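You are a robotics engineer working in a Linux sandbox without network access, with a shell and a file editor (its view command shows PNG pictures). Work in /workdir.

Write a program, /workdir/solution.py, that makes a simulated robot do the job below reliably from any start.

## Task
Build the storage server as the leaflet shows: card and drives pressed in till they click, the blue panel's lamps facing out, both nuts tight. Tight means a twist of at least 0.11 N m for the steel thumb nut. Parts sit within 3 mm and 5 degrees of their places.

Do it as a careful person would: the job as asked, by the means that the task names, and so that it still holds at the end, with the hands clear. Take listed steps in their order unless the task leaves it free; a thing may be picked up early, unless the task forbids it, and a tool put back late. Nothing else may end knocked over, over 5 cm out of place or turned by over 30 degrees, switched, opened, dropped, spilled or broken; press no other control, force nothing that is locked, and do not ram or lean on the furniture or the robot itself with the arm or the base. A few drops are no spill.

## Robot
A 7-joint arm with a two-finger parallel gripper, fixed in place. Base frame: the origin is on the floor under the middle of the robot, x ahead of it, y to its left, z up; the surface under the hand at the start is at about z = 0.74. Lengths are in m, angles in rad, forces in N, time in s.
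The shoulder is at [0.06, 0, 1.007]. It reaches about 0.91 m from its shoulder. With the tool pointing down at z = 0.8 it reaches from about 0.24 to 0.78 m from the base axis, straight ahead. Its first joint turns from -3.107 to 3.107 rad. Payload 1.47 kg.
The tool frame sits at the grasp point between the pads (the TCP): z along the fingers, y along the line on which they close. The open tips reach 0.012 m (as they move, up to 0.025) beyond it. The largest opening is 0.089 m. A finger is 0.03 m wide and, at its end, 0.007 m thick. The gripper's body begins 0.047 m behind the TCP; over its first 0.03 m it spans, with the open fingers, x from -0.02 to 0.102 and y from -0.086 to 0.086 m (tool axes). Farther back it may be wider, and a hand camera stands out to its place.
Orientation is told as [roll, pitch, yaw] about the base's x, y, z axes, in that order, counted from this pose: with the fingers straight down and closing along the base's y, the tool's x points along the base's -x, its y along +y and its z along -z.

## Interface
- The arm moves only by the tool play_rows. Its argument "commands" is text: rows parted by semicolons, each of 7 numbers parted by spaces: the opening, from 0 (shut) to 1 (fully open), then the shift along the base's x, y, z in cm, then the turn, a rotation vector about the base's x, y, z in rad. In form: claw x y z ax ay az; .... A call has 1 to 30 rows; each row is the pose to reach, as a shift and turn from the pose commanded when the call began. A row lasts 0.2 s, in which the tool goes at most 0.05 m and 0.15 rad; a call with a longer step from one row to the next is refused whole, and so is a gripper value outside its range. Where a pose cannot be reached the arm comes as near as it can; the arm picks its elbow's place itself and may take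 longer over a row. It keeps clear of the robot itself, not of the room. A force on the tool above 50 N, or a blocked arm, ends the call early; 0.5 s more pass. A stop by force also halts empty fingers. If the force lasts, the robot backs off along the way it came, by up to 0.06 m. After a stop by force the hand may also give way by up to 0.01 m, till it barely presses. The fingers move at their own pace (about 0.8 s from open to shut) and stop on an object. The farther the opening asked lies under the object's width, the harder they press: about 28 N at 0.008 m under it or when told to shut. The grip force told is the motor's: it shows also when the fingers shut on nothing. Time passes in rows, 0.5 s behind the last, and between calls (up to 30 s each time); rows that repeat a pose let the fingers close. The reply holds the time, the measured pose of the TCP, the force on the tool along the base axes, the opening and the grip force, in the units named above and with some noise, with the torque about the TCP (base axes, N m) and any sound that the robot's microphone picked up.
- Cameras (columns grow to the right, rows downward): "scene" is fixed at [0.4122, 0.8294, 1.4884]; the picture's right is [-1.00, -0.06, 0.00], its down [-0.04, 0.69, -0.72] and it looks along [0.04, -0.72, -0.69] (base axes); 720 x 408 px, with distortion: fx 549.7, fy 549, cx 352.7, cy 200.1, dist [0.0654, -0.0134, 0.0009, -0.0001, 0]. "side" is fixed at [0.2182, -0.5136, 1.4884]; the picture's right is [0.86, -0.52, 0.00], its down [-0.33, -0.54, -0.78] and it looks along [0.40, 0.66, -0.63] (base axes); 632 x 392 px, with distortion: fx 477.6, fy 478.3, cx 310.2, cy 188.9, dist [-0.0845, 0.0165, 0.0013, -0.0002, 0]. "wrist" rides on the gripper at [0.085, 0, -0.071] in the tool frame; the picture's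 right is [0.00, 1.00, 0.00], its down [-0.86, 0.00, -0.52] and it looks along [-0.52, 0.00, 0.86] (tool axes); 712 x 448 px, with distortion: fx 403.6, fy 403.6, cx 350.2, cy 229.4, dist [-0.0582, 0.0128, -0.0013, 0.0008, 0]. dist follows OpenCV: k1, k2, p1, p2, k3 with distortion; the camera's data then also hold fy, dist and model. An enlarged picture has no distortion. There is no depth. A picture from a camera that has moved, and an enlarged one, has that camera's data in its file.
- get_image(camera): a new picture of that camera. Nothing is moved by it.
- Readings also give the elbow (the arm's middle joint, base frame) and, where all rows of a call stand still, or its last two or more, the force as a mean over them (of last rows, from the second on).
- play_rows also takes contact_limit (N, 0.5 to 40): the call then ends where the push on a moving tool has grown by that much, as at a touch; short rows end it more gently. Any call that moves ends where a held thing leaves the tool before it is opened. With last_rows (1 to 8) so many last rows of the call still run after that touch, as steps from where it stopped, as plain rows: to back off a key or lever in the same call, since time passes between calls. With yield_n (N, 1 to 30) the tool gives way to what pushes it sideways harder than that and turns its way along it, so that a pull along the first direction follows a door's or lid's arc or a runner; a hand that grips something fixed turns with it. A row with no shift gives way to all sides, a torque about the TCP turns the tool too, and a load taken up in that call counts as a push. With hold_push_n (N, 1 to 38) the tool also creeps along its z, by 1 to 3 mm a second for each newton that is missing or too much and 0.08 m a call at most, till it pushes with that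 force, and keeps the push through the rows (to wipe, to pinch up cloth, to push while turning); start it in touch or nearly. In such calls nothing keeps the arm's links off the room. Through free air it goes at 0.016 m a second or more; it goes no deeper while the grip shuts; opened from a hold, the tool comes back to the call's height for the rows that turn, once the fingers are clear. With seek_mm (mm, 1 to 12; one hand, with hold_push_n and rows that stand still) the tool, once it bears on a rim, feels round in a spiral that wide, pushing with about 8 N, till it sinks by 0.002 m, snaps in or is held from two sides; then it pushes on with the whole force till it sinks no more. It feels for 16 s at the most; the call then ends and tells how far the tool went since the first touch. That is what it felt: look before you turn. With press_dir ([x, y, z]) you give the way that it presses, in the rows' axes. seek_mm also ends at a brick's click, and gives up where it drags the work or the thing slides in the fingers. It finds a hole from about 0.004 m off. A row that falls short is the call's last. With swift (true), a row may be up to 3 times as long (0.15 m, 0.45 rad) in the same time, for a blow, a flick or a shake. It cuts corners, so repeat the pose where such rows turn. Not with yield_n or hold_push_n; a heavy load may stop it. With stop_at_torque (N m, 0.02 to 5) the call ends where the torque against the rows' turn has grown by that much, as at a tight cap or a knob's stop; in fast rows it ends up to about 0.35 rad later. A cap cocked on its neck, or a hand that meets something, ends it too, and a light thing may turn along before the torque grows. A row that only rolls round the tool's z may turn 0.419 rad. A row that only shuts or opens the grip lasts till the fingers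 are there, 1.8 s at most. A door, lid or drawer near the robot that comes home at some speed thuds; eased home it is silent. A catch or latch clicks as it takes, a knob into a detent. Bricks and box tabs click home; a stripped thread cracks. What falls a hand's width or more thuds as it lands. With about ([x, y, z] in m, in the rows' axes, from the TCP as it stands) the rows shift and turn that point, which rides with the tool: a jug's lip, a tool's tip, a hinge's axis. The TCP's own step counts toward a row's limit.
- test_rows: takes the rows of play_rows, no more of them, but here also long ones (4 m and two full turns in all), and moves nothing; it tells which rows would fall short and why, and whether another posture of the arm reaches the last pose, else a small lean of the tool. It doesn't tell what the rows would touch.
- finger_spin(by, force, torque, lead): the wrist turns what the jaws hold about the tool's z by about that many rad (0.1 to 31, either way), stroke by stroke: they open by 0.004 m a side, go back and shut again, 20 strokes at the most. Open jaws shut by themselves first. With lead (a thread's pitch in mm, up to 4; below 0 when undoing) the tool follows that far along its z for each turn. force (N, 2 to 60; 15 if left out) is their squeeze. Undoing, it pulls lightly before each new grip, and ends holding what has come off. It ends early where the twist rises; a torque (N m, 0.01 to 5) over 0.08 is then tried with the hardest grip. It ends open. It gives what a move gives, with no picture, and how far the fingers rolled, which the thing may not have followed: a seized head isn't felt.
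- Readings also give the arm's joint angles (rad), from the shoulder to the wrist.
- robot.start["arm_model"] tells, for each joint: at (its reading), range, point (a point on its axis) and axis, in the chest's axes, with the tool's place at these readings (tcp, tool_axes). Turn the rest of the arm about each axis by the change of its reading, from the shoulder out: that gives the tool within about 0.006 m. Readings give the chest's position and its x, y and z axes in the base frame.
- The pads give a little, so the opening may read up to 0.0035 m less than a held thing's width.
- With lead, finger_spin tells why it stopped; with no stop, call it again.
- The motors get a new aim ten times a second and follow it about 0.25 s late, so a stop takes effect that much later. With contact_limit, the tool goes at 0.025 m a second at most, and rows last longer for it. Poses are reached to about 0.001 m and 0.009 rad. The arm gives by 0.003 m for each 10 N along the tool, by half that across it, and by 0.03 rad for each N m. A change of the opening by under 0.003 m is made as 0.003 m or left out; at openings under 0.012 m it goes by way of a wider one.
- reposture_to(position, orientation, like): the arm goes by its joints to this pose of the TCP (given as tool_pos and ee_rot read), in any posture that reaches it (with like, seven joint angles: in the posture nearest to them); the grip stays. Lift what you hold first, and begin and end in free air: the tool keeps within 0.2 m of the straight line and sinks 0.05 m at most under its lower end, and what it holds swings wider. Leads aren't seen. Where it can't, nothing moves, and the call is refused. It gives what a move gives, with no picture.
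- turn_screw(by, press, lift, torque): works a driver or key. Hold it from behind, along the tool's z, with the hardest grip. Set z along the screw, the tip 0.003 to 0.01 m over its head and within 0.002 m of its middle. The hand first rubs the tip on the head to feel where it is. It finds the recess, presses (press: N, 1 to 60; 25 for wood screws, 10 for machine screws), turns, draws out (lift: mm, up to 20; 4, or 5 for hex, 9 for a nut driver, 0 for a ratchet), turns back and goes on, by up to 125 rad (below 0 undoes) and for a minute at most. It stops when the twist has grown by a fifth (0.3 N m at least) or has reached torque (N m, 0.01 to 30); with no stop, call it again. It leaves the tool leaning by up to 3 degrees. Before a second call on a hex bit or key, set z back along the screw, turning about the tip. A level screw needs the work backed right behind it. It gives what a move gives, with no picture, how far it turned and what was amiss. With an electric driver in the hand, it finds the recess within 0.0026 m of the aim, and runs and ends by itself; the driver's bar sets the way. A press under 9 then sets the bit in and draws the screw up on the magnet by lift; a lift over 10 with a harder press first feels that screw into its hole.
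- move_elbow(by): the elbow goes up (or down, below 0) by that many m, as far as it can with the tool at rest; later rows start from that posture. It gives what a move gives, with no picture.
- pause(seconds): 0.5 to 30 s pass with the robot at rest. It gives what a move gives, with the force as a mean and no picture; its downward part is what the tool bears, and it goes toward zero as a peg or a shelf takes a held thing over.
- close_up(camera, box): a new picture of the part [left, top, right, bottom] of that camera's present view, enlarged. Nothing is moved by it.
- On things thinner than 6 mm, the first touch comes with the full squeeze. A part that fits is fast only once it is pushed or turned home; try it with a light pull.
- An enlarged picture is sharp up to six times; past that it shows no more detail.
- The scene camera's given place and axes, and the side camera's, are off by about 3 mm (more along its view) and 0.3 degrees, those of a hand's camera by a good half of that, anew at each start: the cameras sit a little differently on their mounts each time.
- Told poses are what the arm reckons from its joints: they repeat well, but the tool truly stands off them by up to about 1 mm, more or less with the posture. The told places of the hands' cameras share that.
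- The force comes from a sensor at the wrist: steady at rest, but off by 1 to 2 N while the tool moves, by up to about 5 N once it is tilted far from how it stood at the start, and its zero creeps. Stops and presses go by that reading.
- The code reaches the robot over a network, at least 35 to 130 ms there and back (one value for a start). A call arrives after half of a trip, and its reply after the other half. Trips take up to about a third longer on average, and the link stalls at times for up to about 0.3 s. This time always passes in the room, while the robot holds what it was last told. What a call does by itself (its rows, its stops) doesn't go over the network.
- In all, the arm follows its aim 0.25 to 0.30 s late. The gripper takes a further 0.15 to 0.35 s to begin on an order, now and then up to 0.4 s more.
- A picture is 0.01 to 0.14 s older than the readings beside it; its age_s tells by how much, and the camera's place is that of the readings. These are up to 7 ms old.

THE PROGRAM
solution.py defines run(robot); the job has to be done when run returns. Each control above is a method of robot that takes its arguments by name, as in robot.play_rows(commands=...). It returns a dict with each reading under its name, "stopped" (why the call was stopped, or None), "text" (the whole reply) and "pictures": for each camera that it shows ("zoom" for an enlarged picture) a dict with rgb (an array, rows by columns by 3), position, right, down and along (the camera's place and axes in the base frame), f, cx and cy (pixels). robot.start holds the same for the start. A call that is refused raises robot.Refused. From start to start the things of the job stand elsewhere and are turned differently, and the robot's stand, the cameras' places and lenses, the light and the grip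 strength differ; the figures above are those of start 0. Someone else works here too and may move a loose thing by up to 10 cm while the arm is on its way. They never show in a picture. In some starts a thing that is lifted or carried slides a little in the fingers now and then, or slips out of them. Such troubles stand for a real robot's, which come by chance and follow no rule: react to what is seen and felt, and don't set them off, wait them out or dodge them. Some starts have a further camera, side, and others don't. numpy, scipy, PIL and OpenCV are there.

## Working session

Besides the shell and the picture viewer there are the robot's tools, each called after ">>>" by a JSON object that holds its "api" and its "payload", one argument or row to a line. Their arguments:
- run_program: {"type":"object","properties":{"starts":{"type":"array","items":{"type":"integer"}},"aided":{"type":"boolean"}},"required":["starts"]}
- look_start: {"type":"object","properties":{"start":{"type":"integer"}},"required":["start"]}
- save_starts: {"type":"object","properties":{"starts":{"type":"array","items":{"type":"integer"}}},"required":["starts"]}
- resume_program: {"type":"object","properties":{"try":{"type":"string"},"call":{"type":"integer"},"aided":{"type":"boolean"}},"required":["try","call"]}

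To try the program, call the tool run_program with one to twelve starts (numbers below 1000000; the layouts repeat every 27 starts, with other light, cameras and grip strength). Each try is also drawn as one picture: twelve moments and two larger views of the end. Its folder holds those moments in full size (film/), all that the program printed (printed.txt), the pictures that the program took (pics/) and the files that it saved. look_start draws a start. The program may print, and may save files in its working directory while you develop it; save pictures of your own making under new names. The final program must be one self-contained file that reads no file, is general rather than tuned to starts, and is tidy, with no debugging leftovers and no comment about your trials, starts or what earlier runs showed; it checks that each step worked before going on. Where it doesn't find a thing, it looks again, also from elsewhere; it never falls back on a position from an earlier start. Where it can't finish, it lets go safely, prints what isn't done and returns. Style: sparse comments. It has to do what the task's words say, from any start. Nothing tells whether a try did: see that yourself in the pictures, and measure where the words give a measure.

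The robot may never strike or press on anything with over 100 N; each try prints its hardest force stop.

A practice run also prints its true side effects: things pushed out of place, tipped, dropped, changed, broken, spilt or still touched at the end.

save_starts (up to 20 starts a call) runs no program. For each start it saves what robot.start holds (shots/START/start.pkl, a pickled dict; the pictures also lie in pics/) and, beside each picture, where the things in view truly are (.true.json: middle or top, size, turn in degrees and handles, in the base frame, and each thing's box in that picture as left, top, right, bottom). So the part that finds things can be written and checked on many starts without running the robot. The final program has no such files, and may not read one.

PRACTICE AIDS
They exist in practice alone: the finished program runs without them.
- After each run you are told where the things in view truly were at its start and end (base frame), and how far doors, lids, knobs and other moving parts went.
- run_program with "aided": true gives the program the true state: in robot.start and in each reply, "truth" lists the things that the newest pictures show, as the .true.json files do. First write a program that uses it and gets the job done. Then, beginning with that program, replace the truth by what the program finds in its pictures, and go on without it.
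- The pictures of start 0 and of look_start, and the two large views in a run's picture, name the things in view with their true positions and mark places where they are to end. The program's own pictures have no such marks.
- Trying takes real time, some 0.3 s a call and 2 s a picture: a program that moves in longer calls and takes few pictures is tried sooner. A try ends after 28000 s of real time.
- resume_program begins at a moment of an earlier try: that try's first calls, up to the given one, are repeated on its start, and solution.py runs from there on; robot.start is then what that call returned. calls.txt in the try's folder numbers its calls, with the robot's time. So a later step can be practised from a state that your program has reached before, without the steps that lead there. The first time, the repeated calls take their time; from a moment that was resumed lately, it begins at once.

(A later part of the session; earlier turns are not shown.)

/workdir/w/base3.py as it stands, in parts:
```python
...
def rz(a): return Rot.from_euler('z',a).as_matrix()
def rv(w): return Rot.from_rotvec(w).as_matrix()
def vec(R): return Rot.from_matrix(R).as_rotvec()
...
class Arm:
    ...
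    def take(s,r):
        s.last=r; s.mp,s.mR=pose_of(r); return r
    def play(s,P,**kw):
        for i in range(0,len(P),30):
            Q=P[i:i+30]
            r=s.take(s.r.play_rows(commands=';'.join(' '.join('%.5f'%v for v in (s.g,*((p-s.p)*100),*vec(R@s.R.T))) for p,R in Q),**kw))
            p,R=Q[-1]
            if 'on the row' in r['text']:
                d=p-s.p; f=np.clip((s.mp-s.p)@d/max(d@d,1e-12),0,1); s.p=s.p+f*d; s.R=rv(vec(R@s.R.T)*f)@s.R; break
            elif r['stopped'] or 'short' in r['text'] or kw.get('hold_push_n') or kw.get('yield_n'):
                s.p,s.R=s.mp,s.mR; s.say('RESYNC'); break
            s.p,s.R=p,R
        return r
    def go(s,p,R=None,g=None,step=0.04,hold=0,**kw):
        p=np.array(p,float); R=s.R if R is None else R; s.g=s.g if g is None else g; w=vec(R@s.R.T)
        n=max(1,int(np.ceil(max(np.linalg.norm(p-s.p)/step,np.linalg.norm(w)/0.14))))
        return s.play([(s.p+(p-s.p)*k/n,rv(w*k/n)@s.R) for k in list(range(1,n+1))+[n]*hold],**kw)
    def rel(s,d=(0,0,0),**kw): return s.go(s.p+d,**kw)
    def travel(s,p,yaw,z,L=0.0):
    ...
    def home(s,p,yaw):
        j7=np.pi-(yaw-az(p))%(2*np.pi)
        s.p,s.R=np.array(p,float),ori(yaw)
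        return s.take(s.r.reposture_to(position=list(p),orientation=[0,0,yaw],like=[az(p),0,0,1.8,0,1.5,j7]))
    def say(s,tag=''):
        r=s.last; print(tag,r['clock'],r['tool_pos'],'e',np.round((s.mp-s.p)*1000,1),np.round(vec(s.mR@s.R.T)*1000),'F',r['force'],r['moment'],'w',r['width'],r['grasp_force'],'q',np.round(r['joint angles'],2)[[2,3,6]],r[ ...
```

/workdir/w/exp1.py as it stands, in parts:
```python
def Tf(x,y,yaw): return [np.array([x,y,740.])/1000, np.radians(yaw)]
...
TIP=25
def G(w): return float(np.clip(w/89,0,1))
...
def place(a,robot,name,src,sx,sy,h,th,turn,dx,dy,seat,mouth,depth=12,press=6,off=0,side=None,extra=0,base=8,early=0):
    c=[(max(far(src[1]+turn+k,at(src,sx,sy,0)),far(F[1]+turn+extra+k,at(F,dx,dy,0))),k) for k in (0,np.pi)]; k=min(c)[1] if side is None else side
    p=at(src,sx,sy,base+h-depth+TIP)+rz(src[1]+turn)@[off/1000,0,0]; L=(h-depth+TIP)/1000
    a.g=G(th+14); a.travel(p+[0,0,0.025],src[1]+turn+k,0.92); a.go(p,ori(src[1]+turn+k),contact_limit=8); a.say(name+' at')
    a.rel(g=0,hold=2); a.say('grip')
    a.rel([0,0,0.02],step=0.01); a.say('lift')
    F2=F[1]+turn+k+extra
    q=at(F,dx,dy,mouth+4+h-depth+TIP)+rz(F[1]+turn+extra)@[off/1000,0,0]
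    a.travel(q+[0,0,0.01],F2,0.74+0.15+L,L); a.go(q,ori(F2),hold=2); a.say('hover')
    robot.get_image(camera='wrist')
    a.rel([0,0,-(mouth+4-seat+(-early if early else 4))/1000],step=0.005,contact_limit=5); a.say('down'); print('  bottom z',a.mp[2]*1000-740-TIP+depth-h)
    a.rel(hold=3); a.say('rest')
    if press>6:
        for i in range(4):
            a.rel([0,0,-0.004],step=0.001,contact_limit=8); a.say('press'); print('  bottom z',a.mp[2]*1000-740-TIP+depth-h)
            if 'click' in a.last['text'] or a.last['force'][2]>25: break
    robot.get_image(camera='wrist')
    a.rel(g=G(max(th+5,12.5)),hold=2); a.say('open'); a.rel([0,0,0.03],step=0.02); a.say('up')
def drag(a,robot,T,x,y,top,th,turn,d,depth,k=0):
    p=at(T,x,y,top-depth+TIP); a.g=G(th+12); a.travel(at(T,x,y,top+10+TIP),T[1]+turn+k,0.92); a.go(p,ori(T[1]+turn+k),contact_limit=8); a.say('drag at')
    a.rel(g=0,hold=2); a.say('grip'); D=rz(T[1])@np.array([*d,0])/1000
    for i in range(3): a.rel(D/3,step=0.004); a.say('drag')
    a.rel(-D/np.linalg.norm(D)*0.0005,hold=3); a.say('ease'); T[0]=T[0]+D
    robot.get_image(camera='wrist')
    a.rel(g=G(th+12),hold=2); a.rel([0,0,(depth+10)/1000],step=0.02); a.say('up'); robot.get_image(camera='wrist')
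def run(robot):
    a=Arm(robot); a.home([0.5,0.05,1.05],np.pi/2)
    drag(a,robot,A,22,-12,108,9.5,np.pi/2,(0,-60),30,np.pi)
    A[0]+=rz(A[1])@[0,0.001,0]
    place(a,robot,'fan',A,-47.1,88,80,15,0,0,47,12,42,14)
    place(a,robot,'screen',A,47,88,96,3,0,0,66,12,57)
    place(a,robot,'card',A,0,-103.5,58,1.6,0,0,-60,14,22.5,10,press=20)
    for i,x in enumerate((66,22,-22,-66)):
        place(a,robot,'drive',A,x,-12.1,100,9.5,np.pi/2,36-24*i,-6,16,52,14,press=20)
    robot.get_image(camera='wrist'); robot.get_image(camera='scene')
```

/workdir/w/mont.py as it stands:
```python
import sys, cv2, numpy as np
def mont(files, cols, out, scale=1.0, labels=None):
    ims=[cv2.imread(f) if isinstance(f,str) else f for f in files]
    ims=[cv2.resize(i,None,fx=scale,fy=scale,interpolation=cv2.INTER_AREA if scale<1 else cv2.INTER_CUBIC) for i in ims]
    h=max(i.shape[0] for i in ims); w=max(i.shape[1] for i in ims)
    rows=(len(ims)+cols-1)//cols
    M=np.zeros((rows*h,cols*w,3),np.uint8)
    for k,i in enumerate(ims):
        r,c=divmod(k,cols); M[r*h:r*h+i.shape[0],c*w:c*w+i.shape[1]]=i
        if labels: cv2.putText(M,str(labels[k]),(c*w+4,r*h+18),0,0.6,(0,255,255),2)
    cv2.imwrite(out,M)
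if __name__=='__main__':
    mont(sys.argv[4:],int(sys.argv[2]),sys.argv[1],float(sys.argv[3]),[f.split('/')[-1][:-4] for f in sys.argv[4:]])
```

View /workdir/runs/012_start6/film.png

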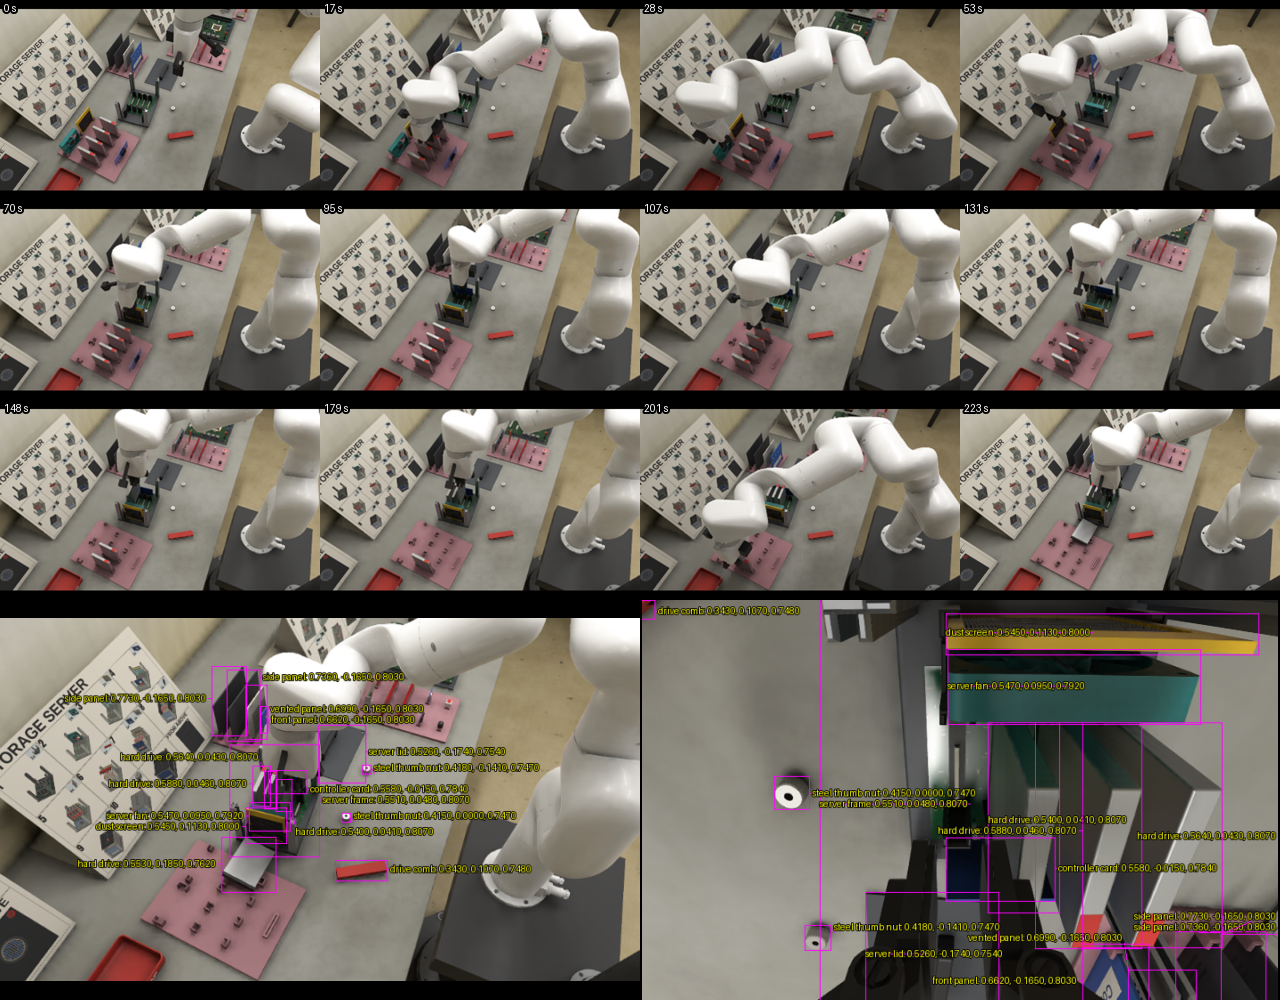

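```bash
cd /workdir; grep -m2 "stopped in row 5" runs/012_start6/printed.txt | cut -c150-600; sed -n 30,45p runs/012_start6/calls.txt | cut -c1-200; python3 w/mont.py w/m1.png 2 1.0 $(ls runs/012_start6/pics/*_wrist.png | sed -n '2p;4p;6p;8p;9p;10p')
```

```text
in row 5: the force on the tool changed by as much as was asked; the commanded pose now lies on the row's line, as far along as the tool got ["stopped in row 5: the force on the tool changed by as much as was asked; the commanded pose now lies on the row's line, as far along as the tool got"]
 in row 5: the force on the tool changed by as much as was asked; the commanded pose now lies on the row's line, as far along as the tool got ["stopped in row 5: the force on the tool changed by as much as was asked; the commanded pose now lies on the row's line, as far along as the tool got"]
30 64.9 s play_rows
31 65.0 s get_image
32 68.1 s play_rows
33 69.6 s play_rows
34 69.7 s get_image
35 71.1 s play_rows
36 72.2 s play_rows
37 77.6 s play_rows
38 79.2 s play_rows
39 81.1 s play_rows
40 82.3 s play_rows
41 88.8 s play_rows
42 90.0 s play_rows
43 90.1 s get_image
44 91.5 s play_rows
45 92.9 s play_rows
```

View /workdir/w/m1.png

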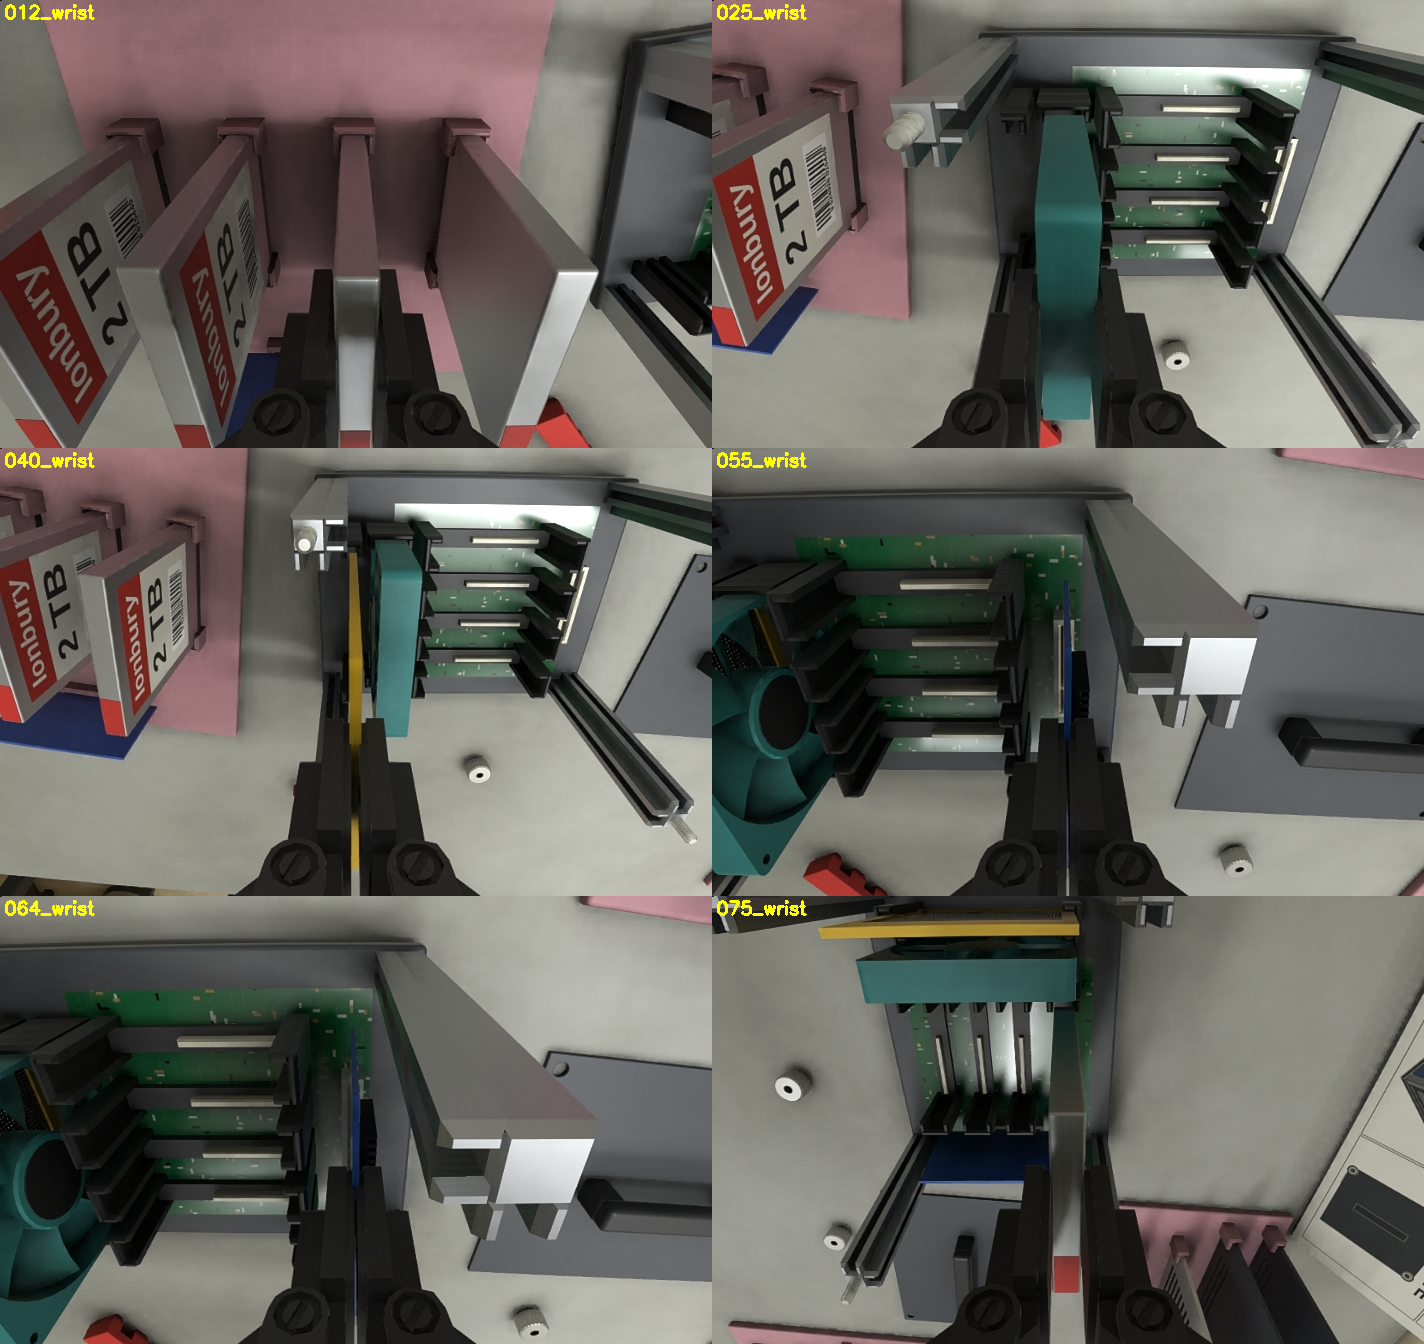

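```bash
cd /workdir; python3 - <<'EOF'
s=open('w/base3.py').read()
s=s.replace("f=np.clip((s.mp-s.p)@d/max(d@d,1e-12),0,1); s.p=s.p+f*d; s.R=rv(vec(R@s.R.T)*f)@s.R; break","f=(s.mp-s.p)@d/max(d@d,1e-12); s.p=s.p+f*d; s.R=rv(vec(R@s.R.T)*np.clip(f,0,1))@s.R; break")
s=s.replace("elif r['stopped'] or 'short' in r['text'] or kw.get('hold_push_n') or kw.get('yield_n'):","elif kw.get('hold_push_n'): break\n            elif r['stopped'] or 'short' in r['text'] or kw.get('yield_n'):")
s=s.replace("r['stopped'],[l for","[l[:150] for").replace("not in ('clock',","not in ('mean force','clock',")
open('w/base3.py','w').write(s)
s=open('w/exp1.py').read()
a=s.index("    if press>6:"); b=s.index("def drag")
s=s[:a]+'''    if press>6:
        for f in (15,22,28,34):
            a.rel(hold=9,hold_push_n=f); a.say('press %d'%f); print('  bottom z',a.mp[2]*1000-740-TIP+depth-h)
            if 'heard' in a.last['text']: break
        a.rel([0,0,0.03],step=0.002,contact_limit=f-2); a.say('relax'); a.p[2]=a.mp[2]
    a.rel(g=G(max(th+5,12.5)),hold=2); a.say('open'); a.rel([0,0,0.03],step=0.02); a.say('up'); a.p[2]=a.mp[2]
    robot.get_image(camera='wrist')
'''+s[b:]
s=s.replace("; a.say(name+' at')","").replace("a.say('grip')\n","a.say(name+' grip')\n").replace("a.rel(hold=3); a.say('rest')","pass").replace("a.say('drag')","pass")
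s=s.replace("a.rel([0,0,0.03],step=0.002,contact_limit=f-2); a.say('relax'); a.p[2]=a.mp[2]","a.rel(hold=9,hold_push_n=2); a.say('relax')")
s=s.replace("    robot.get_image(camera='wrist'); robot.get_image(camera='scene')\n","""    C=Tf(342.82,107.23,32.68); place(a,robot,'comb',C,0,0,15,22,0,0,-6,109,117,6,base=0)
    drag(a,robot,B,0,-55.5,119,3,0,(0,-30),25)
    B[0]+=rz(B[1])@[0,0.001,0]
    place(a,robot,'front',B,0,-55.5,111,3,0,0,-78,12,125,20)
    place(a,robot,'vented',B,0,-18.5,111,3,0,0,78,12,125,13)
    place(a,robot,'side',B,0,18.5,111,3,0,-60,0,12,125,20,extra=np.pi/2,off=27)
    place(a,robot,'side',B,0,55.5,111,3,0,60,0,12,125,20,extra=np.pi/2,off=27)
    place(a,robot,'lid',Tf(526.57,-173.17,0.5),0,0,28,14,np.pi/2,0,0,124,136,18,base=0)
    robot.get_image(camera='wrist'); robot.get_image(camera='scene')
""")
open('w/exp1.py','w').write(s)
EOF
cat w/base3.py w/exp1.py > solution.py
```

```text
(no output)
```

>>> {"api": "run_program", "payload": {
  "starts": [6]
}}

```text
start 6: the program ran to its end; ended at 404 s after 193 calls; force stops 0; side effects: none; picture: runs/013_start6/film.png
truly, at the start (base frame, m): server frame middle [0.551, 0.048, 0.807], turned 6.0 degrees; server fan middle [0.71, 0.311, 0.788], turned -94.0 degrees; dust screen middle [0.704, 0.217, 0.796], turned -94.0 degrees; drive comb middle [0.343, 0.107, 0.748], turned 33.0 degrees; front panel middle [0.662, -0.165, 0.803], turned -90.0 degrees; vented panel middle [0.699, -0.165, 0.803], turned -90.0 degrees; side panel middle [0.736, -0.165, 0.803], turned -90.0 degrees; side panel middle [0.773, -0.165, 0.803], turned -90.0 degrees; server lid middle [0.526, -0.174, 0.754], turned 0.0 degrees; hard drive middle [0.611, 0.336, 0.798], turned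 -94.0 degrees; hard drive middle [0.608, 0.292, 0.798], turned -94.0 degrees; hard drive middle [0.606, 0.248, 0.798], turned -94.0 degrees; hard drive middle [0.603, 0.204, 0.798], turned -94.0 degrees; controller card middle [0.513, 0.276, 0.777], turned -94.0 degrees; steel thumb nut middle [0.415, 0.0, 0.747], turned -131.0 degrees; steel thumb nut middle [0.418, -0.141, 0.747], turned 0.0 degrees
truly, at the end (base frame, m): server frame middle [0.551, 0.048, 0.807], turned 6.0 degrees; server fan middle [0.547, 0.095, 0.792], turned 6.0 degrees; dust screen middle [0.545, 0.114, 0.8], turned 6.0 degrees; drive comb middle [0.553, 0.042, 0.854], turned 6.0 degrees; front panel middle [0.56, -0.03, 0.807], turned 6.0 degrees; vented panel middle [0.544, 0.125, 0.807], turned 6.0 degrees; side panel middle [0.492, 0.042, 0.807], turned 96.0 degrees; side panel middle [0.611, 0.055, 0.807], turned 96.0 degrees; server lid middle [0.551, 0.048, 0.878], turned 6.0 degrees; hard drive middle [0.516, 0.038, 0.806], turned 6.0 degrees; hard drive middle [0.54, 0.041, 0.806], turned 6.0 degrees; hard drive middle [0.564, 0.043, 0.806], turned 6.0 degrees; hard drive middle [0.588, 0.046, 0.806], turned 6.0 degrees; controller card middle [0.558, -0.015, 0.784], turned 6.0 degrees; steel thumb nut middle [0.415, 0.0, 0.747], turned -131.0 degrees; steel thumb nut middle [0.418, -0.141, 0.747], turned 0.0 degrees
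119 0.1 q [ 0.05  2.28 -1.52] []
elbow 355.2 [0.7448, -0.1904, 0.8887] e [-0.1 -0.3 -0.3] [-0. -5.  0.] F [0.2, -0.2, 0.2] [0.04, 0.04, 0.0] w 0.0168 0.1 q [-0.36  0.79  1.19] []
elbow done 356.2 [0.7447, -0.1905, 0.8888] e [-0.2 -0.4 -0.2] [-0. -5.  0.] F [0.2, -0.2, 0.0] [0.05, 0.03, 0.0] w 0.0168 0.1 q [-0.36  0.79  1.19] ['out of reach, approached as far as the arm can: row 1']
side grip 359.8 [0.7448, -0.19, 0.8638] e [-0.1  0.1 -0.2] [ 3.  2. -1.] F [0.0, -0.1, 0.2] [0.03, 0.03, 0.01] w 0.0029 25.0 q [-0.35  0.65  1.21] []
lift 361.1 [0.7447, -0.1899, 0.8833] e [-0.2  0.2 -0.7] [ 2.  2. -2.] F [0.1, -0.4, -1.5] [0.05, 0.01, 0.0] w 0.0029 25.7 q [-0.34  0.55  1.22] []
hover 371.4 [0.608, 0.0823, 0.9854] e [-0.5  0.1  0.4] [-0.  2.  1.] F [0.1, -0.3, -1.1] [0.1, 0.02, -0.01] w 0.0029 25.0 q [ 0.17  1.64 -1.5 ] []
down 377.4 [0.6086, 0.082, 0.8682] e [ 0.1 -0.2  0. ] [ 0.  0. -1.] F [0.0, -0.4, 0.3] [0.1, 0.03, -0.05] w 0.0029 25.4 q [ 0.12  1.83 -1.49] ["stopped in row 25: the force on the tool changed by as much as was asked; the commanded pose now lies on the row's line, as far along as the tool got"]
  bottom z 12.199999999999932
open 378.8 [0.6088, 0.082, 0.8682] e [ 0.3 -0.2  0. ] [ 0.  0. -1.] F [1.2, -0.1, 0.4] [0.07, 0.0, 0.0] w 0.0116 0.1 q [ 0.12  1.83 -1.49] []
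up 379.9 [0.6084, 0.0824, 0.8981] e [-0.1  0.2 -0.1] [ 0.  0. -1.] F [-0.1, -0.3, -0.2] [0.08, -0.01, -0.01] w 0.0119 0.0 q [ 0.12  1.8  -1.5 ] []
lid grip 392.5 [0.5263, -0.1728, 0.7751] e [-0.3  0.4  0.1] [ 3.  2. -2.] F [-0.2, -0.3, 0.0] [-0.03, -0.1, 0.0] w 0.0136 27.6 q [-0.28  2.13  1.07] []
lift 393.8 [0.5268, -0.1732, 0.7947] e [ 0.2 -0.  -0.3] [ 3.  2. -2.] F [0.1, -0.4, -2.0] [0.08, 0.01, 0.0] w 0.0139 27.5 q [-0.3   2.12  1.08] []
hover 399.1 [0.551, 0.0491, 0.9146] e [-0.8  0.3 -0.4] [-2. -0. -1.] F [-0.1, -0.4, -1.8] [0.09, -0.01, -0.01] w 0.0136 27.8 q [-0.13  2.04  1.55] []
down 400.9 [0.551, 0.0492, 0.8992] e [-0.8  0.4  0. ] [ 0.  0. -1.] F [0.1, -0.6, -1.7] [0.13, 0.02, 0.0] w 0.0136 28.3 q [-0.13  2.06  1.54] ["stopped in row 5: the force on the tool changed by as much as was asked; the commanded pose now lies on the row's line, as far along as the tool got"]
  bottom z 124.20000000000005
open 402.4 [0.5512, 0.0492, 0.8993] e [-0.6  0.4  0.1] [0. 0. 1.] F [0.0, -0.5, 0.0] [0.1, 0.0, -0.01] w 0.0191 0.0 q [-0.13  2.06  1.54] []
up 403.4 [0.5514, 0.0491, 0.9291] e [-0.4  0.3 -0.1] [0. 0. 1.] F [0.3, -0.5, -0.2] [0.1, 0.04, -0.01] w 0.0191 0.0 q [-0.13  2.01  1.55] []
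```

```bash
cd /workdir; sed 's/the commanded pose now lies.*got//; s/the commanded pose is now the measured one//g; s/the force on the tool changed by as much as was asked//' runs/013_start6/printed.txt | grep -v -E '^(lift|open)' | cut -c1-260 | sed -n '14,200p' | head -90; tail -2 runs/013_start6/calls.txt; grep -c . runs/013_start6/calls.txt
```

```text
up 70.2 [0.5445, 0.1144, 0.8913] e [-0.1 -0.   0.3] [ 1.  0. -0.] F [-0.2, -0.1, -0.4] [0.02, -0.03, 0.0] w 0.0119 0.1 q [0.06 2.05 0.13] []
card grip 79.3 [0.4569, 0.2797, 0.8206] e [ 0.2 -0.6 -0.4] [ 2. -2. -2.] F [2.5, -0.9, 0.0] [-0.02, -0.17, -0.07] w 0.0017 23.5 q [0.14 2.17 2.29] []
hover 88.2 [0.5581, -0.0105, 0.8393] e [-0.2  0.3 -0.2] [ 2.  1. -4.] F [-0.1, -0.1, -0.3] [0.03, -0.02, 0.01] w 0.0017 23.5 q [-0.12  2.1  -0.16] []
down 89.7 [0.5589, -0.0105, 0.8323] e [0.6 0.3 0. ] [ 2.  0. -4.] F [0.6, 0.0, -0.6] [0.02, -0.04, 0.01] w 0.0017 23.5 q [-0.12  2.1  -0.16] ["stopped in row 4: ; "]
  bottom z 19.300000000000068
press 15 92.3 [0.5591, -0.0112, 0.8272] e [ 0.8 -0.4 -5.1] [ 3.  1. -4.] F [-7.0, 0.6, 16.0] [0.05, 0.27, 0.0] w 0.0017 24.2 q [-0.12  2.1  -0.17] ['heard: snap']
  bottom z 14.200000000000045
relax 95.0 [0.5589, -0.0111, 0.8272] e [ 0.6 -0.3 -5.1] [ 4. -2. -4.] F [2.3, 1.0, 2.1] [0.06, -0.05, 0.01] w 0.0017 24.1 q [-0.12  2.11 -0.17] []
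up 97.9 [0.5579, -0.0107, 0.8564] e [-0.4  0.1 -5.9] [ 4. -2. -2.] F [-0.1, -0.1, -0.2] [0.02, 0.0, 0.0] w 0.0119 0.2 q [-0.12  2.09 -0.16] []
drive grip 105.5 [0.5441, 0.2085, 0.8591] e [ 0.2 -0.4  0.1] [0. 1. 1.] F [0.2, 0.1, 0.0] [-0.01, 0.02, -0.01] w 0.0096 28.3 q [0.05 1.96 0.48] []
hover 114.2 [0.5883, 0.0469, 0.9071] e [0.1 0.1 0.1] [ 3.  2. -3.] F [0.1, -0.3, -1.1] [0.05, 0.02, 0.0] w 0.0093 27.7 q [ 0.05  1.89 -1.58] []
down 116.8 [0.5884, 0.0469, 0.8717] e [0.2 0.1 0. ] [ 2.  2. -3.] F [0.2, -0.3, 0.3] [0.05, -0.01, 0.01] w 0.0093 27.6 q [ 0.05  1.94 -1.58] ["stopped in row 9: ; "]
  bottom z 20.700000000000045
press 15 119.4 [0.5898, 0.047, 0.8715] e [ 1.6  0.2 -0.2] [ 3.  0. -3.] F [-4.7, -0.3, 14.1] [-0.01, 0.25, -0.02] w 0.0096 27.9 q [ 0.05  1.93 -1.58] []
  bottom z 20.5
press 22 122.1 [0.5897, 0.0469, 0.8714] e [ 1.5  0.1 -0.3] [ 4. -4. -2.] F [-8.0, -0.2, 22.2] [0.01, 0.35, -0.03] w 0.0096 28.2 q [ 0.05  1.93 -1.58] []
  bottom z 20.399999999999977
press 28 124.7 [0.589, 0.0469, 0.8702] e [ 0.8  0.1 -1.5] [ 4. -2. -2.] F [-12.4, -0.9, 26.9] [0.0, 0.34, -0.03] w 0.0096 27.7 q [ 0.05  1.94 -1.58] ['heard: snap']
  bottom z 19.199999999999932
relax 127.5 [0.588, 0.0468, 0.8702] e [-0.2  0.  -1.5] [ 3.  2. -2.] F [-2.6, -0.4, 0.3] [0.04, -0.05, -0.02] w 0.0093 28.3 q [ 0.05  1.94 -1.58] []
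up 130.2 [0.5883, 0.0468, 0.8997] e [ 0.1  0.  -2. ] [ 3.  0. -2.] F [0.0, -0.2, -0.2] [0.04, -0.01, 0.0] w 0.0148 0.1 q [ 0.06  1.9  -1.58] []
drive grip 138.7 [0.5461, 0.2527, 0.859] e [-0.5 -0.1  0. ] [-3.  0. -2.] F [-0.2, -0.2, 0.0] [0.02, -0.01, 0.01] w 0.0096 27.9 q [0.03 1.87 0.56] []
hover 147.4 [0.5639, 0.0443, 0.907] e [-0.5  0.2  0. ] [ 2. -2. -0.] F [0.0, -0.4, -1.1] [0.07, 0.0, 0.0] w 0.0093 28.0 q [-0.01  2.   -1.6 ] []
down 149.8 [0.565, 0.0444, 0.8752] e [0.6 0.3 0. ] [ 2. -4. -0.] F [0.1, -0.1, 0.1] [0.04, -0.02, -0.01] w 0.0093 28.2 q [-0.01  2.04 -1.6 ] ["stopped in row 9: ; "]
  bottom z 24.199999999999932
press 15 152.5 [0.5657, 0.0443, 0.8748] e [ 1.3  0.2 -0.4] [ 2. -7. -2.] F [-3.2, 0.3, 14.0] [0.08, 0.2, -0.08] w 0.0096 27.7 q [-0.    2.04 -1.6 ] []
  bottom z 23.800000000000068
press 22 155.1 [0.5657, 0.0443, 0.8747] e [ 1.3  0.2 -0.5] [ 4. -9. -2.] F [-7.2, -0.2, 21.1] [0.07, 0.27, -0.07] w 0.0096 27.6 q [-0.    2.04 -1.6 ] []
  bottom z 23.700000000000045
press 28 157.8 [0.565, 0.0443, 0.8737] e [ 0.6  0.2 -1.5] [ 4. -5. -2.] F [-12.9, -0.8, 26.9] [0.03, 0.36, -0.07] w 0.0096 28.0 q [-0.    2.04 -1.6 ] ['heard: snap']
  bottom z 22.700000000000045
relax 160.4 [0.5638, 0.0442, 0.8736] e [-0.6  0.1 -1.6] [ 2. -4. -2.] F [-0.1, 0.1, 0.1] [0.07, -0.04, -0.06] w 0.0096 27.4 q [-0.    2.04 -1.59] []
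up 163.1 [0.5646, 0.0445, 0.903] e [ 0.2  0.4 -2.2] [ 2. -3. -2.] F [-0.1, -0.3, -0.4] [0.06, -0.01, 0.0] w 0.0148 0.1 q [-0.    2.   -1.59] []
drive grip 171.8 [0.549, 0.2968, 0.8588] e [-0.2  0.1 -0.2] [-2.  0. -1.] F [-0.2, -0.2, 0.1] [0.04, -0.01, -0.01] w 0.0096 28.2 q [0.01 1.76 0.61] []
hover 180.6 [0.5402, 0.0413, 0.9067] e [-0.3 -0.2 -0.3] [ 3.  0. -0.] F [0.0, 0.0, -1.2] [0.01, 0.0, 0.0] w 0.0093 28.1 q [-0.06  2.09 -1.6 ] []
down 183.3 [0.541, 0.0413, 0.868] e [ 0.5 -0.2  0. ] [ 3.  0. -0.] F [-0.2, -0.5, 0.5] [0.09, 0.05, 0.0] w 0.0093 28.0 q [-0.06  2.14 -1.61] ["stopped in row 9: ; "]
  bottom z 17.0
press 15 185.9 [0.5412, 0.0414, 0.8677] e [ 0.7 -0.1 -0.3] [ 3. -2. -2.] F [-4.6, -1.5, 13.6] [0.03, 0.23, -0.02] w 0.0093 28.2 q [-0.06  2.14 -1.6 ] []
  bottom z 16.700000000000045
press 22 188.5 [0.5409, 0.0409, 0.8668] e [ 0.4 -0.6 -1.2] [ 3. -2. -2.] F [-10.8, -2.5, 22.0] [-0.01, 0.29, -0.02] w 0.0093 28.0 q [-0.06  2.14 -1.61] ['heard: snap']
  bottom z 15.800000000000068
relax 191.2 [0.5404, 0.0409, 0.8666] e [-0.1 -0.6 -1.4] [ 2. -2. -2.] F [-1.0, -1.1, 2.4] [0.05, -0.02, -0.04] w 0.0093 27.8 q [-0.06  2.14 -1.6 ] []
up 193.9 [0.5407, 0.0417, 0.8959] e [ 0.2  0.2 -2.1] [ 2. -2. -2.] F [-0.2, -0.4, -0.2] [0.07, -0.02, 0.0] w 0.0148 0.1 q [-0.06  2.11 -1.6 ] []
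drive grip 202.5 [0.5515, 0.341, 0.859] e [-0.4  0.4  0. ] [-2. -2.  1.] F [-0.3, -0.4, 0.1] [0.08, -0.04, -0.02] w 0.0093 27.6 q [0.   1.63 0.67] []
hover 211.3 [0.5164, 0.039, 0.907] e [-0.3  0.1  0. ] [ 3.  0. -2.] F [0.0, -0.3, -1.3] [0.05, 0.0, 0.0] w 0.0093 27.5 q [-0.11  2.18 -1.6 ] []
down 214.0 [0.5171, 0.0387, 0.868] e [ 0.4 -0.2  0. ] [ 3.  0. -2.] F [-0.3, -0.3, 0.4] [0.05, 0.03, 0.0] w 0.0093 28.1 q [-0.1   2.23 -1.61] ["stopped in row 9: ; "]
  bottom z 17.0
press 15 216.6 [0.5172, 0.0387, 0.8678] e [ 0.5 -0.2 -0.2] [ 3. -2. -2.] F [-5.9, -0.5, 14.7] [0.05, 0.22, -0.01] w 0.0093 27.7 q [-0.1   2.23 -1.61] []
  bottom z 16.800000000000068
press 22 219.3 [0.5172, 0.0382, 0.8667] e [ 0.5 -0.7 -1.3] [ 4. -3. -2.] F [-9.2, -1.3, 20.7] [0.08, 0.31, -0.05] w 0.0093 27.9 q [-0.1   2.23 -1.61] ['heard: snap']
  bottom z 15.700000000000045
relax 221.9 [0.5164, 0.0382, 0.8666] e [-0.3 -0.7 -1.4] [ 2. -2. -4.] F [-1.0, -2.8, 0.4] [0.06, -0.04, 0.02] w 0.0093 28.2 q [-0.1   2.24 -1.61] []
up 224.7 [0.5169, 0.0387, 0.8954] e [ 0.2 -0.2 -2.6] [ 2. -2. -2.] F [0.2, -0.3, -0.4] [0.05, 0.03, 0.0] w 0.0148 0.1 q [-0.1  2.2 -1.6] []
comb grip 232.8 [0.3426, 0.1075, 0.7743] e [-0.2  0.3  0.3] [ 1. -2.  0.] F [-0.2, -0.2, 0.0] [0.04, -0.03, 0.0] w 0.022 27.7 q [ 0.21  2.85 -0.25] []
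hover 239.8 [0.5526, 0.0423, 0.8955] e [ 0.1 -0.5  0.5] [ 0.  0. -1.] F [-0.1, -0.3, -0.2] [0.05, -0.01, -0.01] w 0.022 28.0 q [ 0.07  2.06 -0.01] []
down 241.7 [0.5529, 0.0427, 0.8815] e [ 0.4 -0.1  0. ] [ 0.  0. -1.] F [-0.2, -0.3, 0.1] [0.07, 0.0, 0.0] w 0.022 27.9 q [ 0.07  2.08 -0.01] ["stopped in row 4: ; "]
  bottom z 107.5
up 244.4 [0.5527, 0.0427, 0.9112] e [ 0.2 -0.1 -0.3] [ 0.  0. -1.] F [-0.2, -0.2, -0.2] [0.04, -0.03, -0.01] w 0.0267 0.0 q [ 0.07  2.04 -0.01] []
drag at 251.2 [0.6625, -0.1633, 0.8597] e [-0.4  0.   0.7] [-2.  4. -3.] F [-0.1, -0.1, 0.0] [0.03, -0.02, -0.01] w 0.0148 0.0 q [ 0.11  1.48 -1.79] []
grip 253.1 [0.6627, -0.1633, 0.8597] e [-0.2  0.   0.7] [-2.  4. -3.] F [-0.1, -0.3, -0.1] [0.06, -0.02, 0.0] w 0.0029 24.8 q [ 0.11  1.48 -1.79] []
ease 258.4 [0.6329, -0.1638, 0.8595] e [-0.5 -0.4  0.5] [-1. -3. -1.] F [1.1, -0.2, -0.1] [0.06, -0.06, 0.0] w 0.0029 25.0 q [ 0.12  1.64 -1.81] []
up 261.2 [0.6334, -0.163, 0.8939] e [ 0.   0.4 -0.1] [ 0.  0. -1.] F [0.1, -0.2, -0.4] [0.04, 0.02, -0.01] w 0.0148 0.0 q [ 0.12  1.6  -1.81] []
elbow 269.8 [0.634, -0.1635, 0.8895] e [ 0.1 -0.1  0.5] [ 5.  2. -2.] F [0.1, -0.2, 0.1] [0.05, 0.01, -0.01] w 0.018 0.1 q [-0.35  1.59  1.17] []
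elbow done 270.7 [0.634, -0.1635, 0.8893] e [ 0.1 -0.1  0.3] [ 3.  0. -2.] F [0.1, -0.2, -0.1] [0.05, 0.01, -0.01] w 0.018 0.1 q [-0.35  1.59  1.17] ['out of reach, approached as far as the arm can: row 1']
front grip 274.2 [0.6337, -0.1635, 0.864] e [-0.2 -0.1  0. ] [ 3.  2. -2.] F [0.0, -0.3, -0.3] [0.06, 0.0, -0.01] w 0.0029 24.3 q [-0.35  1.62  1.16] []
hover 282.3 [0.56, -0.029, 0.9854] e [-0.3 -0.3  0.4] [-0.  2. -2.] F [0.0, -0.4, -0.5] [0.07, -0.01, 0.0] w 0.0029 25.0 q [-0.13  1.88 -0.18] []
down 288.3 [0.5596, -0.0289, 0.8683] e [-0.7 -0.2  0. ] [-0.  2. -2.] F [-0.1, -0.3, 0.8] [0.06, 0.05, 0.0] w 0.0029 25.3 q [-0.12  2.06 -0.19] ["stopped in row 25: ; "]
  bottom z 12.299999999999955
up 290.8 [0.56, -0.0289, 0.8975] e [-0.3 -0.2 -0.8] [-0.  2. -2.] F [0.1, -0.1, -0.3] [0.04, 0.01, -0.01] w 0.0119 0.0 q [-0.13  2.03 -0.18] []
elbow 295.8 [0.6707, -0.163, 0.8968] e [-0.2  0.3  0.8] [-0.  2.  3.] F [0.1, -0.2, -0.2] [0.05, 0.0, -0.01] w 0.0168 0.0 q [-0.36  1.37  1.18] []
elbow done 296.7 [0.6707, -0.163, 0.897] e [-0.2  0.3  1. ] [-0.  2.  3.] F [0.1, -0.2, -0.1] [0.06, 0.0, -0.01] w 0.0168 0.3 q [-0.36  1.38  1.18] ['out of reach, approached as far as the arm can: row 1']
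vented grip 300.1 [0.6707, -0.1634, 0.8719] e [-0.2 -0.1  0.9] [-0.  2.  3.] F [0.1, -0.2, 0.1] [0.04, -0.01, 0.0] w 0.0029 24.9 q [-0.36  1.41  1.17] []
hover 308.3 [0.5426, 0.1267, 0.9925] e [-0.7  0.4  0.5] [-2. -0. -4.] F [0.0, -0.3, -0.4] [0.08, 0.01, 0.0] w 0.0029 24.6 q [-0.03  1.87  0.15] []
down 314.2 [0.5435, 0.1264, 0.8758] e [0.2 0.1 0. ] [-2. -0. -4.] F [-0.3, -0.3, 0.8] [0.08, 0.0, 0.0] w 0.0029 24.7 q [-0.03  2.06  0.15] ["stopped in row 25: ; "]
  bottom z 12.800000000000068
up 316.9 [0.5433, 0.1263, 0.906] e [-0.  -0.   0.2] [-2. -2. -4.] F [0.1, -0.2, 0.0] [0.05, 0.01, -0.01] w 0.0119 0.0 q [-0.03  2.03  0.15] []
elbow 322.1 [0.7073, -0.1903, 0.8887] e [-0.6 -0.1 -0.3] [ 4.  3. -0.] F [0.1, -0.4, 0.2] [0.08, 0.01, -0.01] w 0.0168 0.1 q [-0.35  1.06  1.16] []
elbow done 323.0 [0.7073, -0.1905, 0.889] e [-0.6 -0.3  0. ] [ 4.  2. -0.] F [0.0, -0.4, 0.1] [0.08, 0.01, 0.0] w 0.0168 0.2 q [-0.35  1.06  1.16] ['out of reach, approached as far as the arm can: row 1']
side grip 326.5 [0.708, -0.1904, 0.864] e [ 0.1 -0.2  0. ] [ 4.  2. -0.] F [0.1, -0.4, 0.0] [0.08, 0.0, -0.01] w 0.0029 25.3 q [-0.34  1.1   1.16] []
hover 338.0 [0.4891, 0.0695, 0.9848] e [-0.1  0.4 -0.2] [5. 1. 1.] F [0.0, -0.4, -1.0] [0.11, 0.0, 0.0] w 0.0029 24.7 q [ 0.04  2.13 -1.53] []
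down 344.0 [0.4893, 0.069, 0.8681] e [ 0.1 -0.1  0. ] [ 4.  0. -0.] F [-0.6, 0.0, 0.8] [0.04, -0.02, -0.03] w 0.0029 25.4 q [ 0.05  2.32 -1.52] ["stopped in row 25: ; "]
  bottom z 12.100000000000023
up 346.5 [0.489, 0.069, 0.8981] e [-0.2 -0.1  0. ] [ 4.  0. -0.] F [0.1, -0.4, -0.1] [0.09, 0.01, -0.01] w 0.0119 0.1 q [ 0.05  2.28 -1.52] []
elbow 355.2 [0.7448, -0.1904, 0.8887] e [-0.1 -0.3 -0.3] [-0. -5.  0.] F [0.2, -0.2, 0.2] [0.04, 0.04, 0.0] w 0.0168 0.1 q [-0.36  0.79  1.19] []
elbow done 356.2 [0.7447, -0.1905, 0.8888] e [-0.2 -0.4 -0.2] [-0. -5.  0.] F [0.2, -0.2, 0.0] [0.05, 0.03, 0.0] w 0.0168 0.1 q [-0.36  0.79  1.19] ['out of reach, approached as far as the arm can: row 1']
side grip 359.8 [0.7448, -0.19, 0.8638] e [-0.1  0.1 -0.2] [ 3.  2. -1.] F [0.0, -0.1, 0.2] [0.03, 0.03, 0.01] w 0.0029 25.0 q [-0.35  0.65  1.21] []
hover 371.4 [0.608, 0.0823, 0.9854] e [-0.5  0.1  0.4] [-0.  2.  1.] F [0.1, -0.3, -1.1] [0.1, 0.02, -0.01] w 0.0029 25.0 q [ 0.17  1.64 -1.5 ] []
down 377.4 [0.6086, 0.082, 0.8682] e [ 0.1 -0.2  0. ] [ 0.  0. -1.] F [0.0, -0.4, 0.3] [0.1, 0.03, -0.05] w 0.0029 25.4 q [ 0.12  1.83 -1.49] ["stopped in row 25: ; "]
  bottom z 12.199999999999932
up 379.9 [0.6084, 0.0824, 0.8981] e [-0.1  0.2 -0.1] [ 0.  0. -1.] F [-0.1, -0.3, -0.2] [0.08, -0.01, -0.01] w 0.0119 0.0 q [ 0.12  1.8  -1.5 ] []
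192 403.6 s get_image
193 403.7 s get_image
193
```

View /workdir/runs/013_start6/film.png

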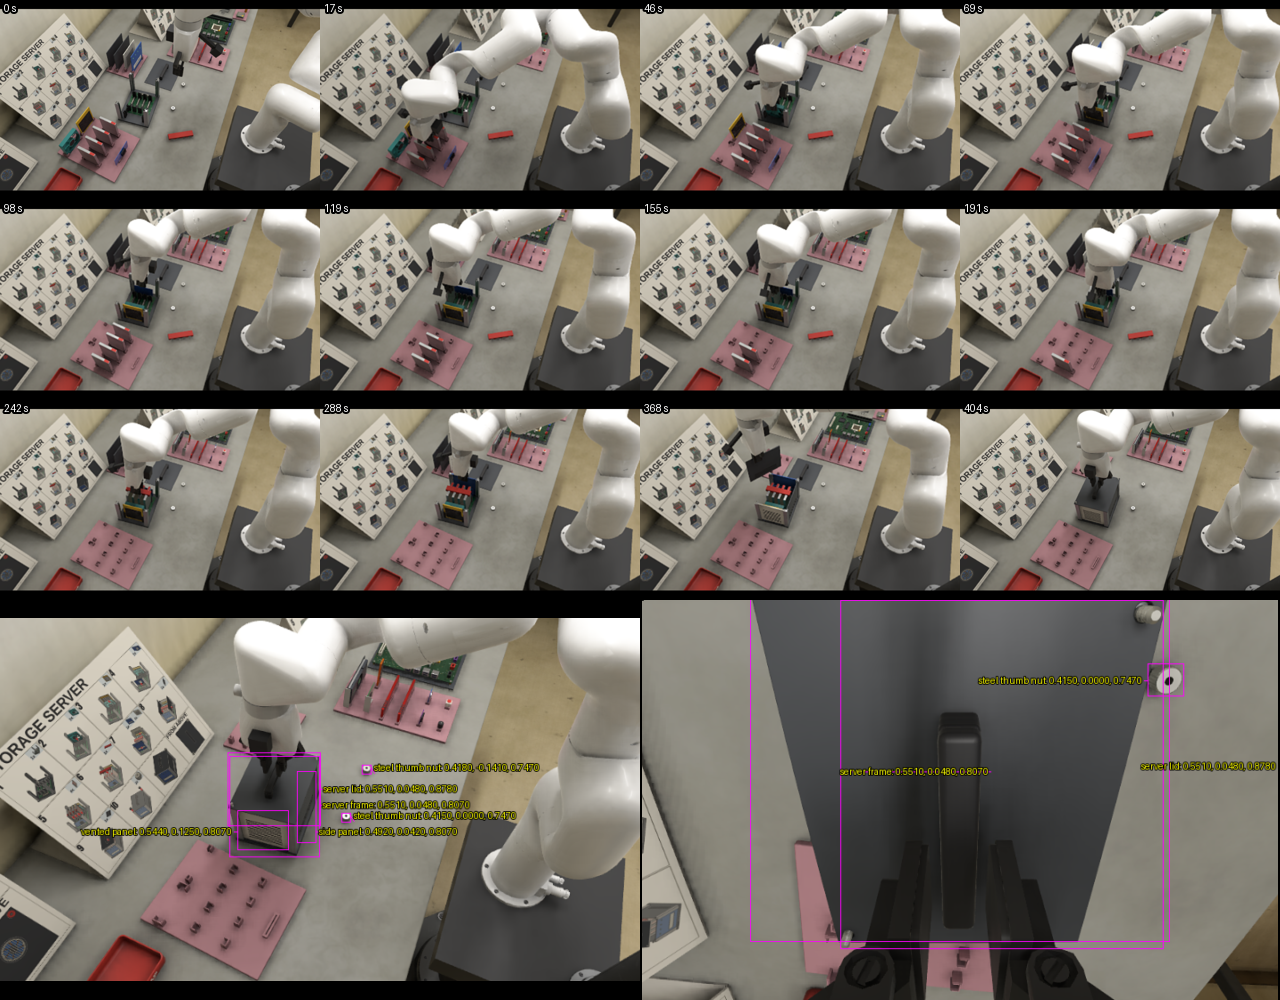

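```bash
cd /workdir; cat > w/exp2.py <<'EOF'
def Tf(x,y,yaw): return [np.array([x,y,740.])/1000, np.radians(yaw)]
def at(T,x,y,z): return T[0]+rz(T[1])@np.array([x,y,z])/1000
F=Tf(551.6,48.8,6.25); TIP=25
def G(w): return float(np.clip(w/89,0,1))
def run(robot):
    a=Arm(robot); a.rel([0,0,0.05]); a.home([0.45,0.05,0.97],np.pi)
    for n,s in (((415.5,0.66),1),((418.34,-140.24),-1)):
        p=np.array([*n,740+14-10+TIP])/1000; a.g=G(32); a.travel(p+[0,0,0.02],np.pi,0.96); a.go(p,contact_limit=8); robot.get_image(camera='wrist')
        a.rel(g=0,hold=2); a.say('grip'); a.rel([0,0,0.02]); robot.close_up(camera='wrist',box=[250,210,450,336])
        q=at(F,60*s,78*s,135+3+4+TIP); a.travel(q+[0,0,0.01],np.pi,0.96); a.go(q,hold=2); a.say('hover'); robot.get_image(camera='wrist')
        a.rel([0,0,-0.012],step=0.002,contact_limit=3); a.say('down'); print('  bottom',a.mp[2]*1000-740-TIP-4)
        for i in range(5):
            r=a.take(robot.finger_spin(by=25,lead=0.8,torque=0.18)); a.say('spin'); print('  bottom',a.mp[2]*1000-740-TIP-4); print([l for l in r['text'].split('\n')][-3:], [k for k in r])
            robot.close_up(camera='wrist',box=[200,180,500,369])
            if 'torque' in r['text'] or 'twist' in r['text']: break
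        a.p,a.R=a.mp,a.mR; a.rel([0,0,0.03]); robot.get_image(camera='wrist')
EOF
cat w/base3.py w/exp2.py > solution.py
```

```text
(no output)
```

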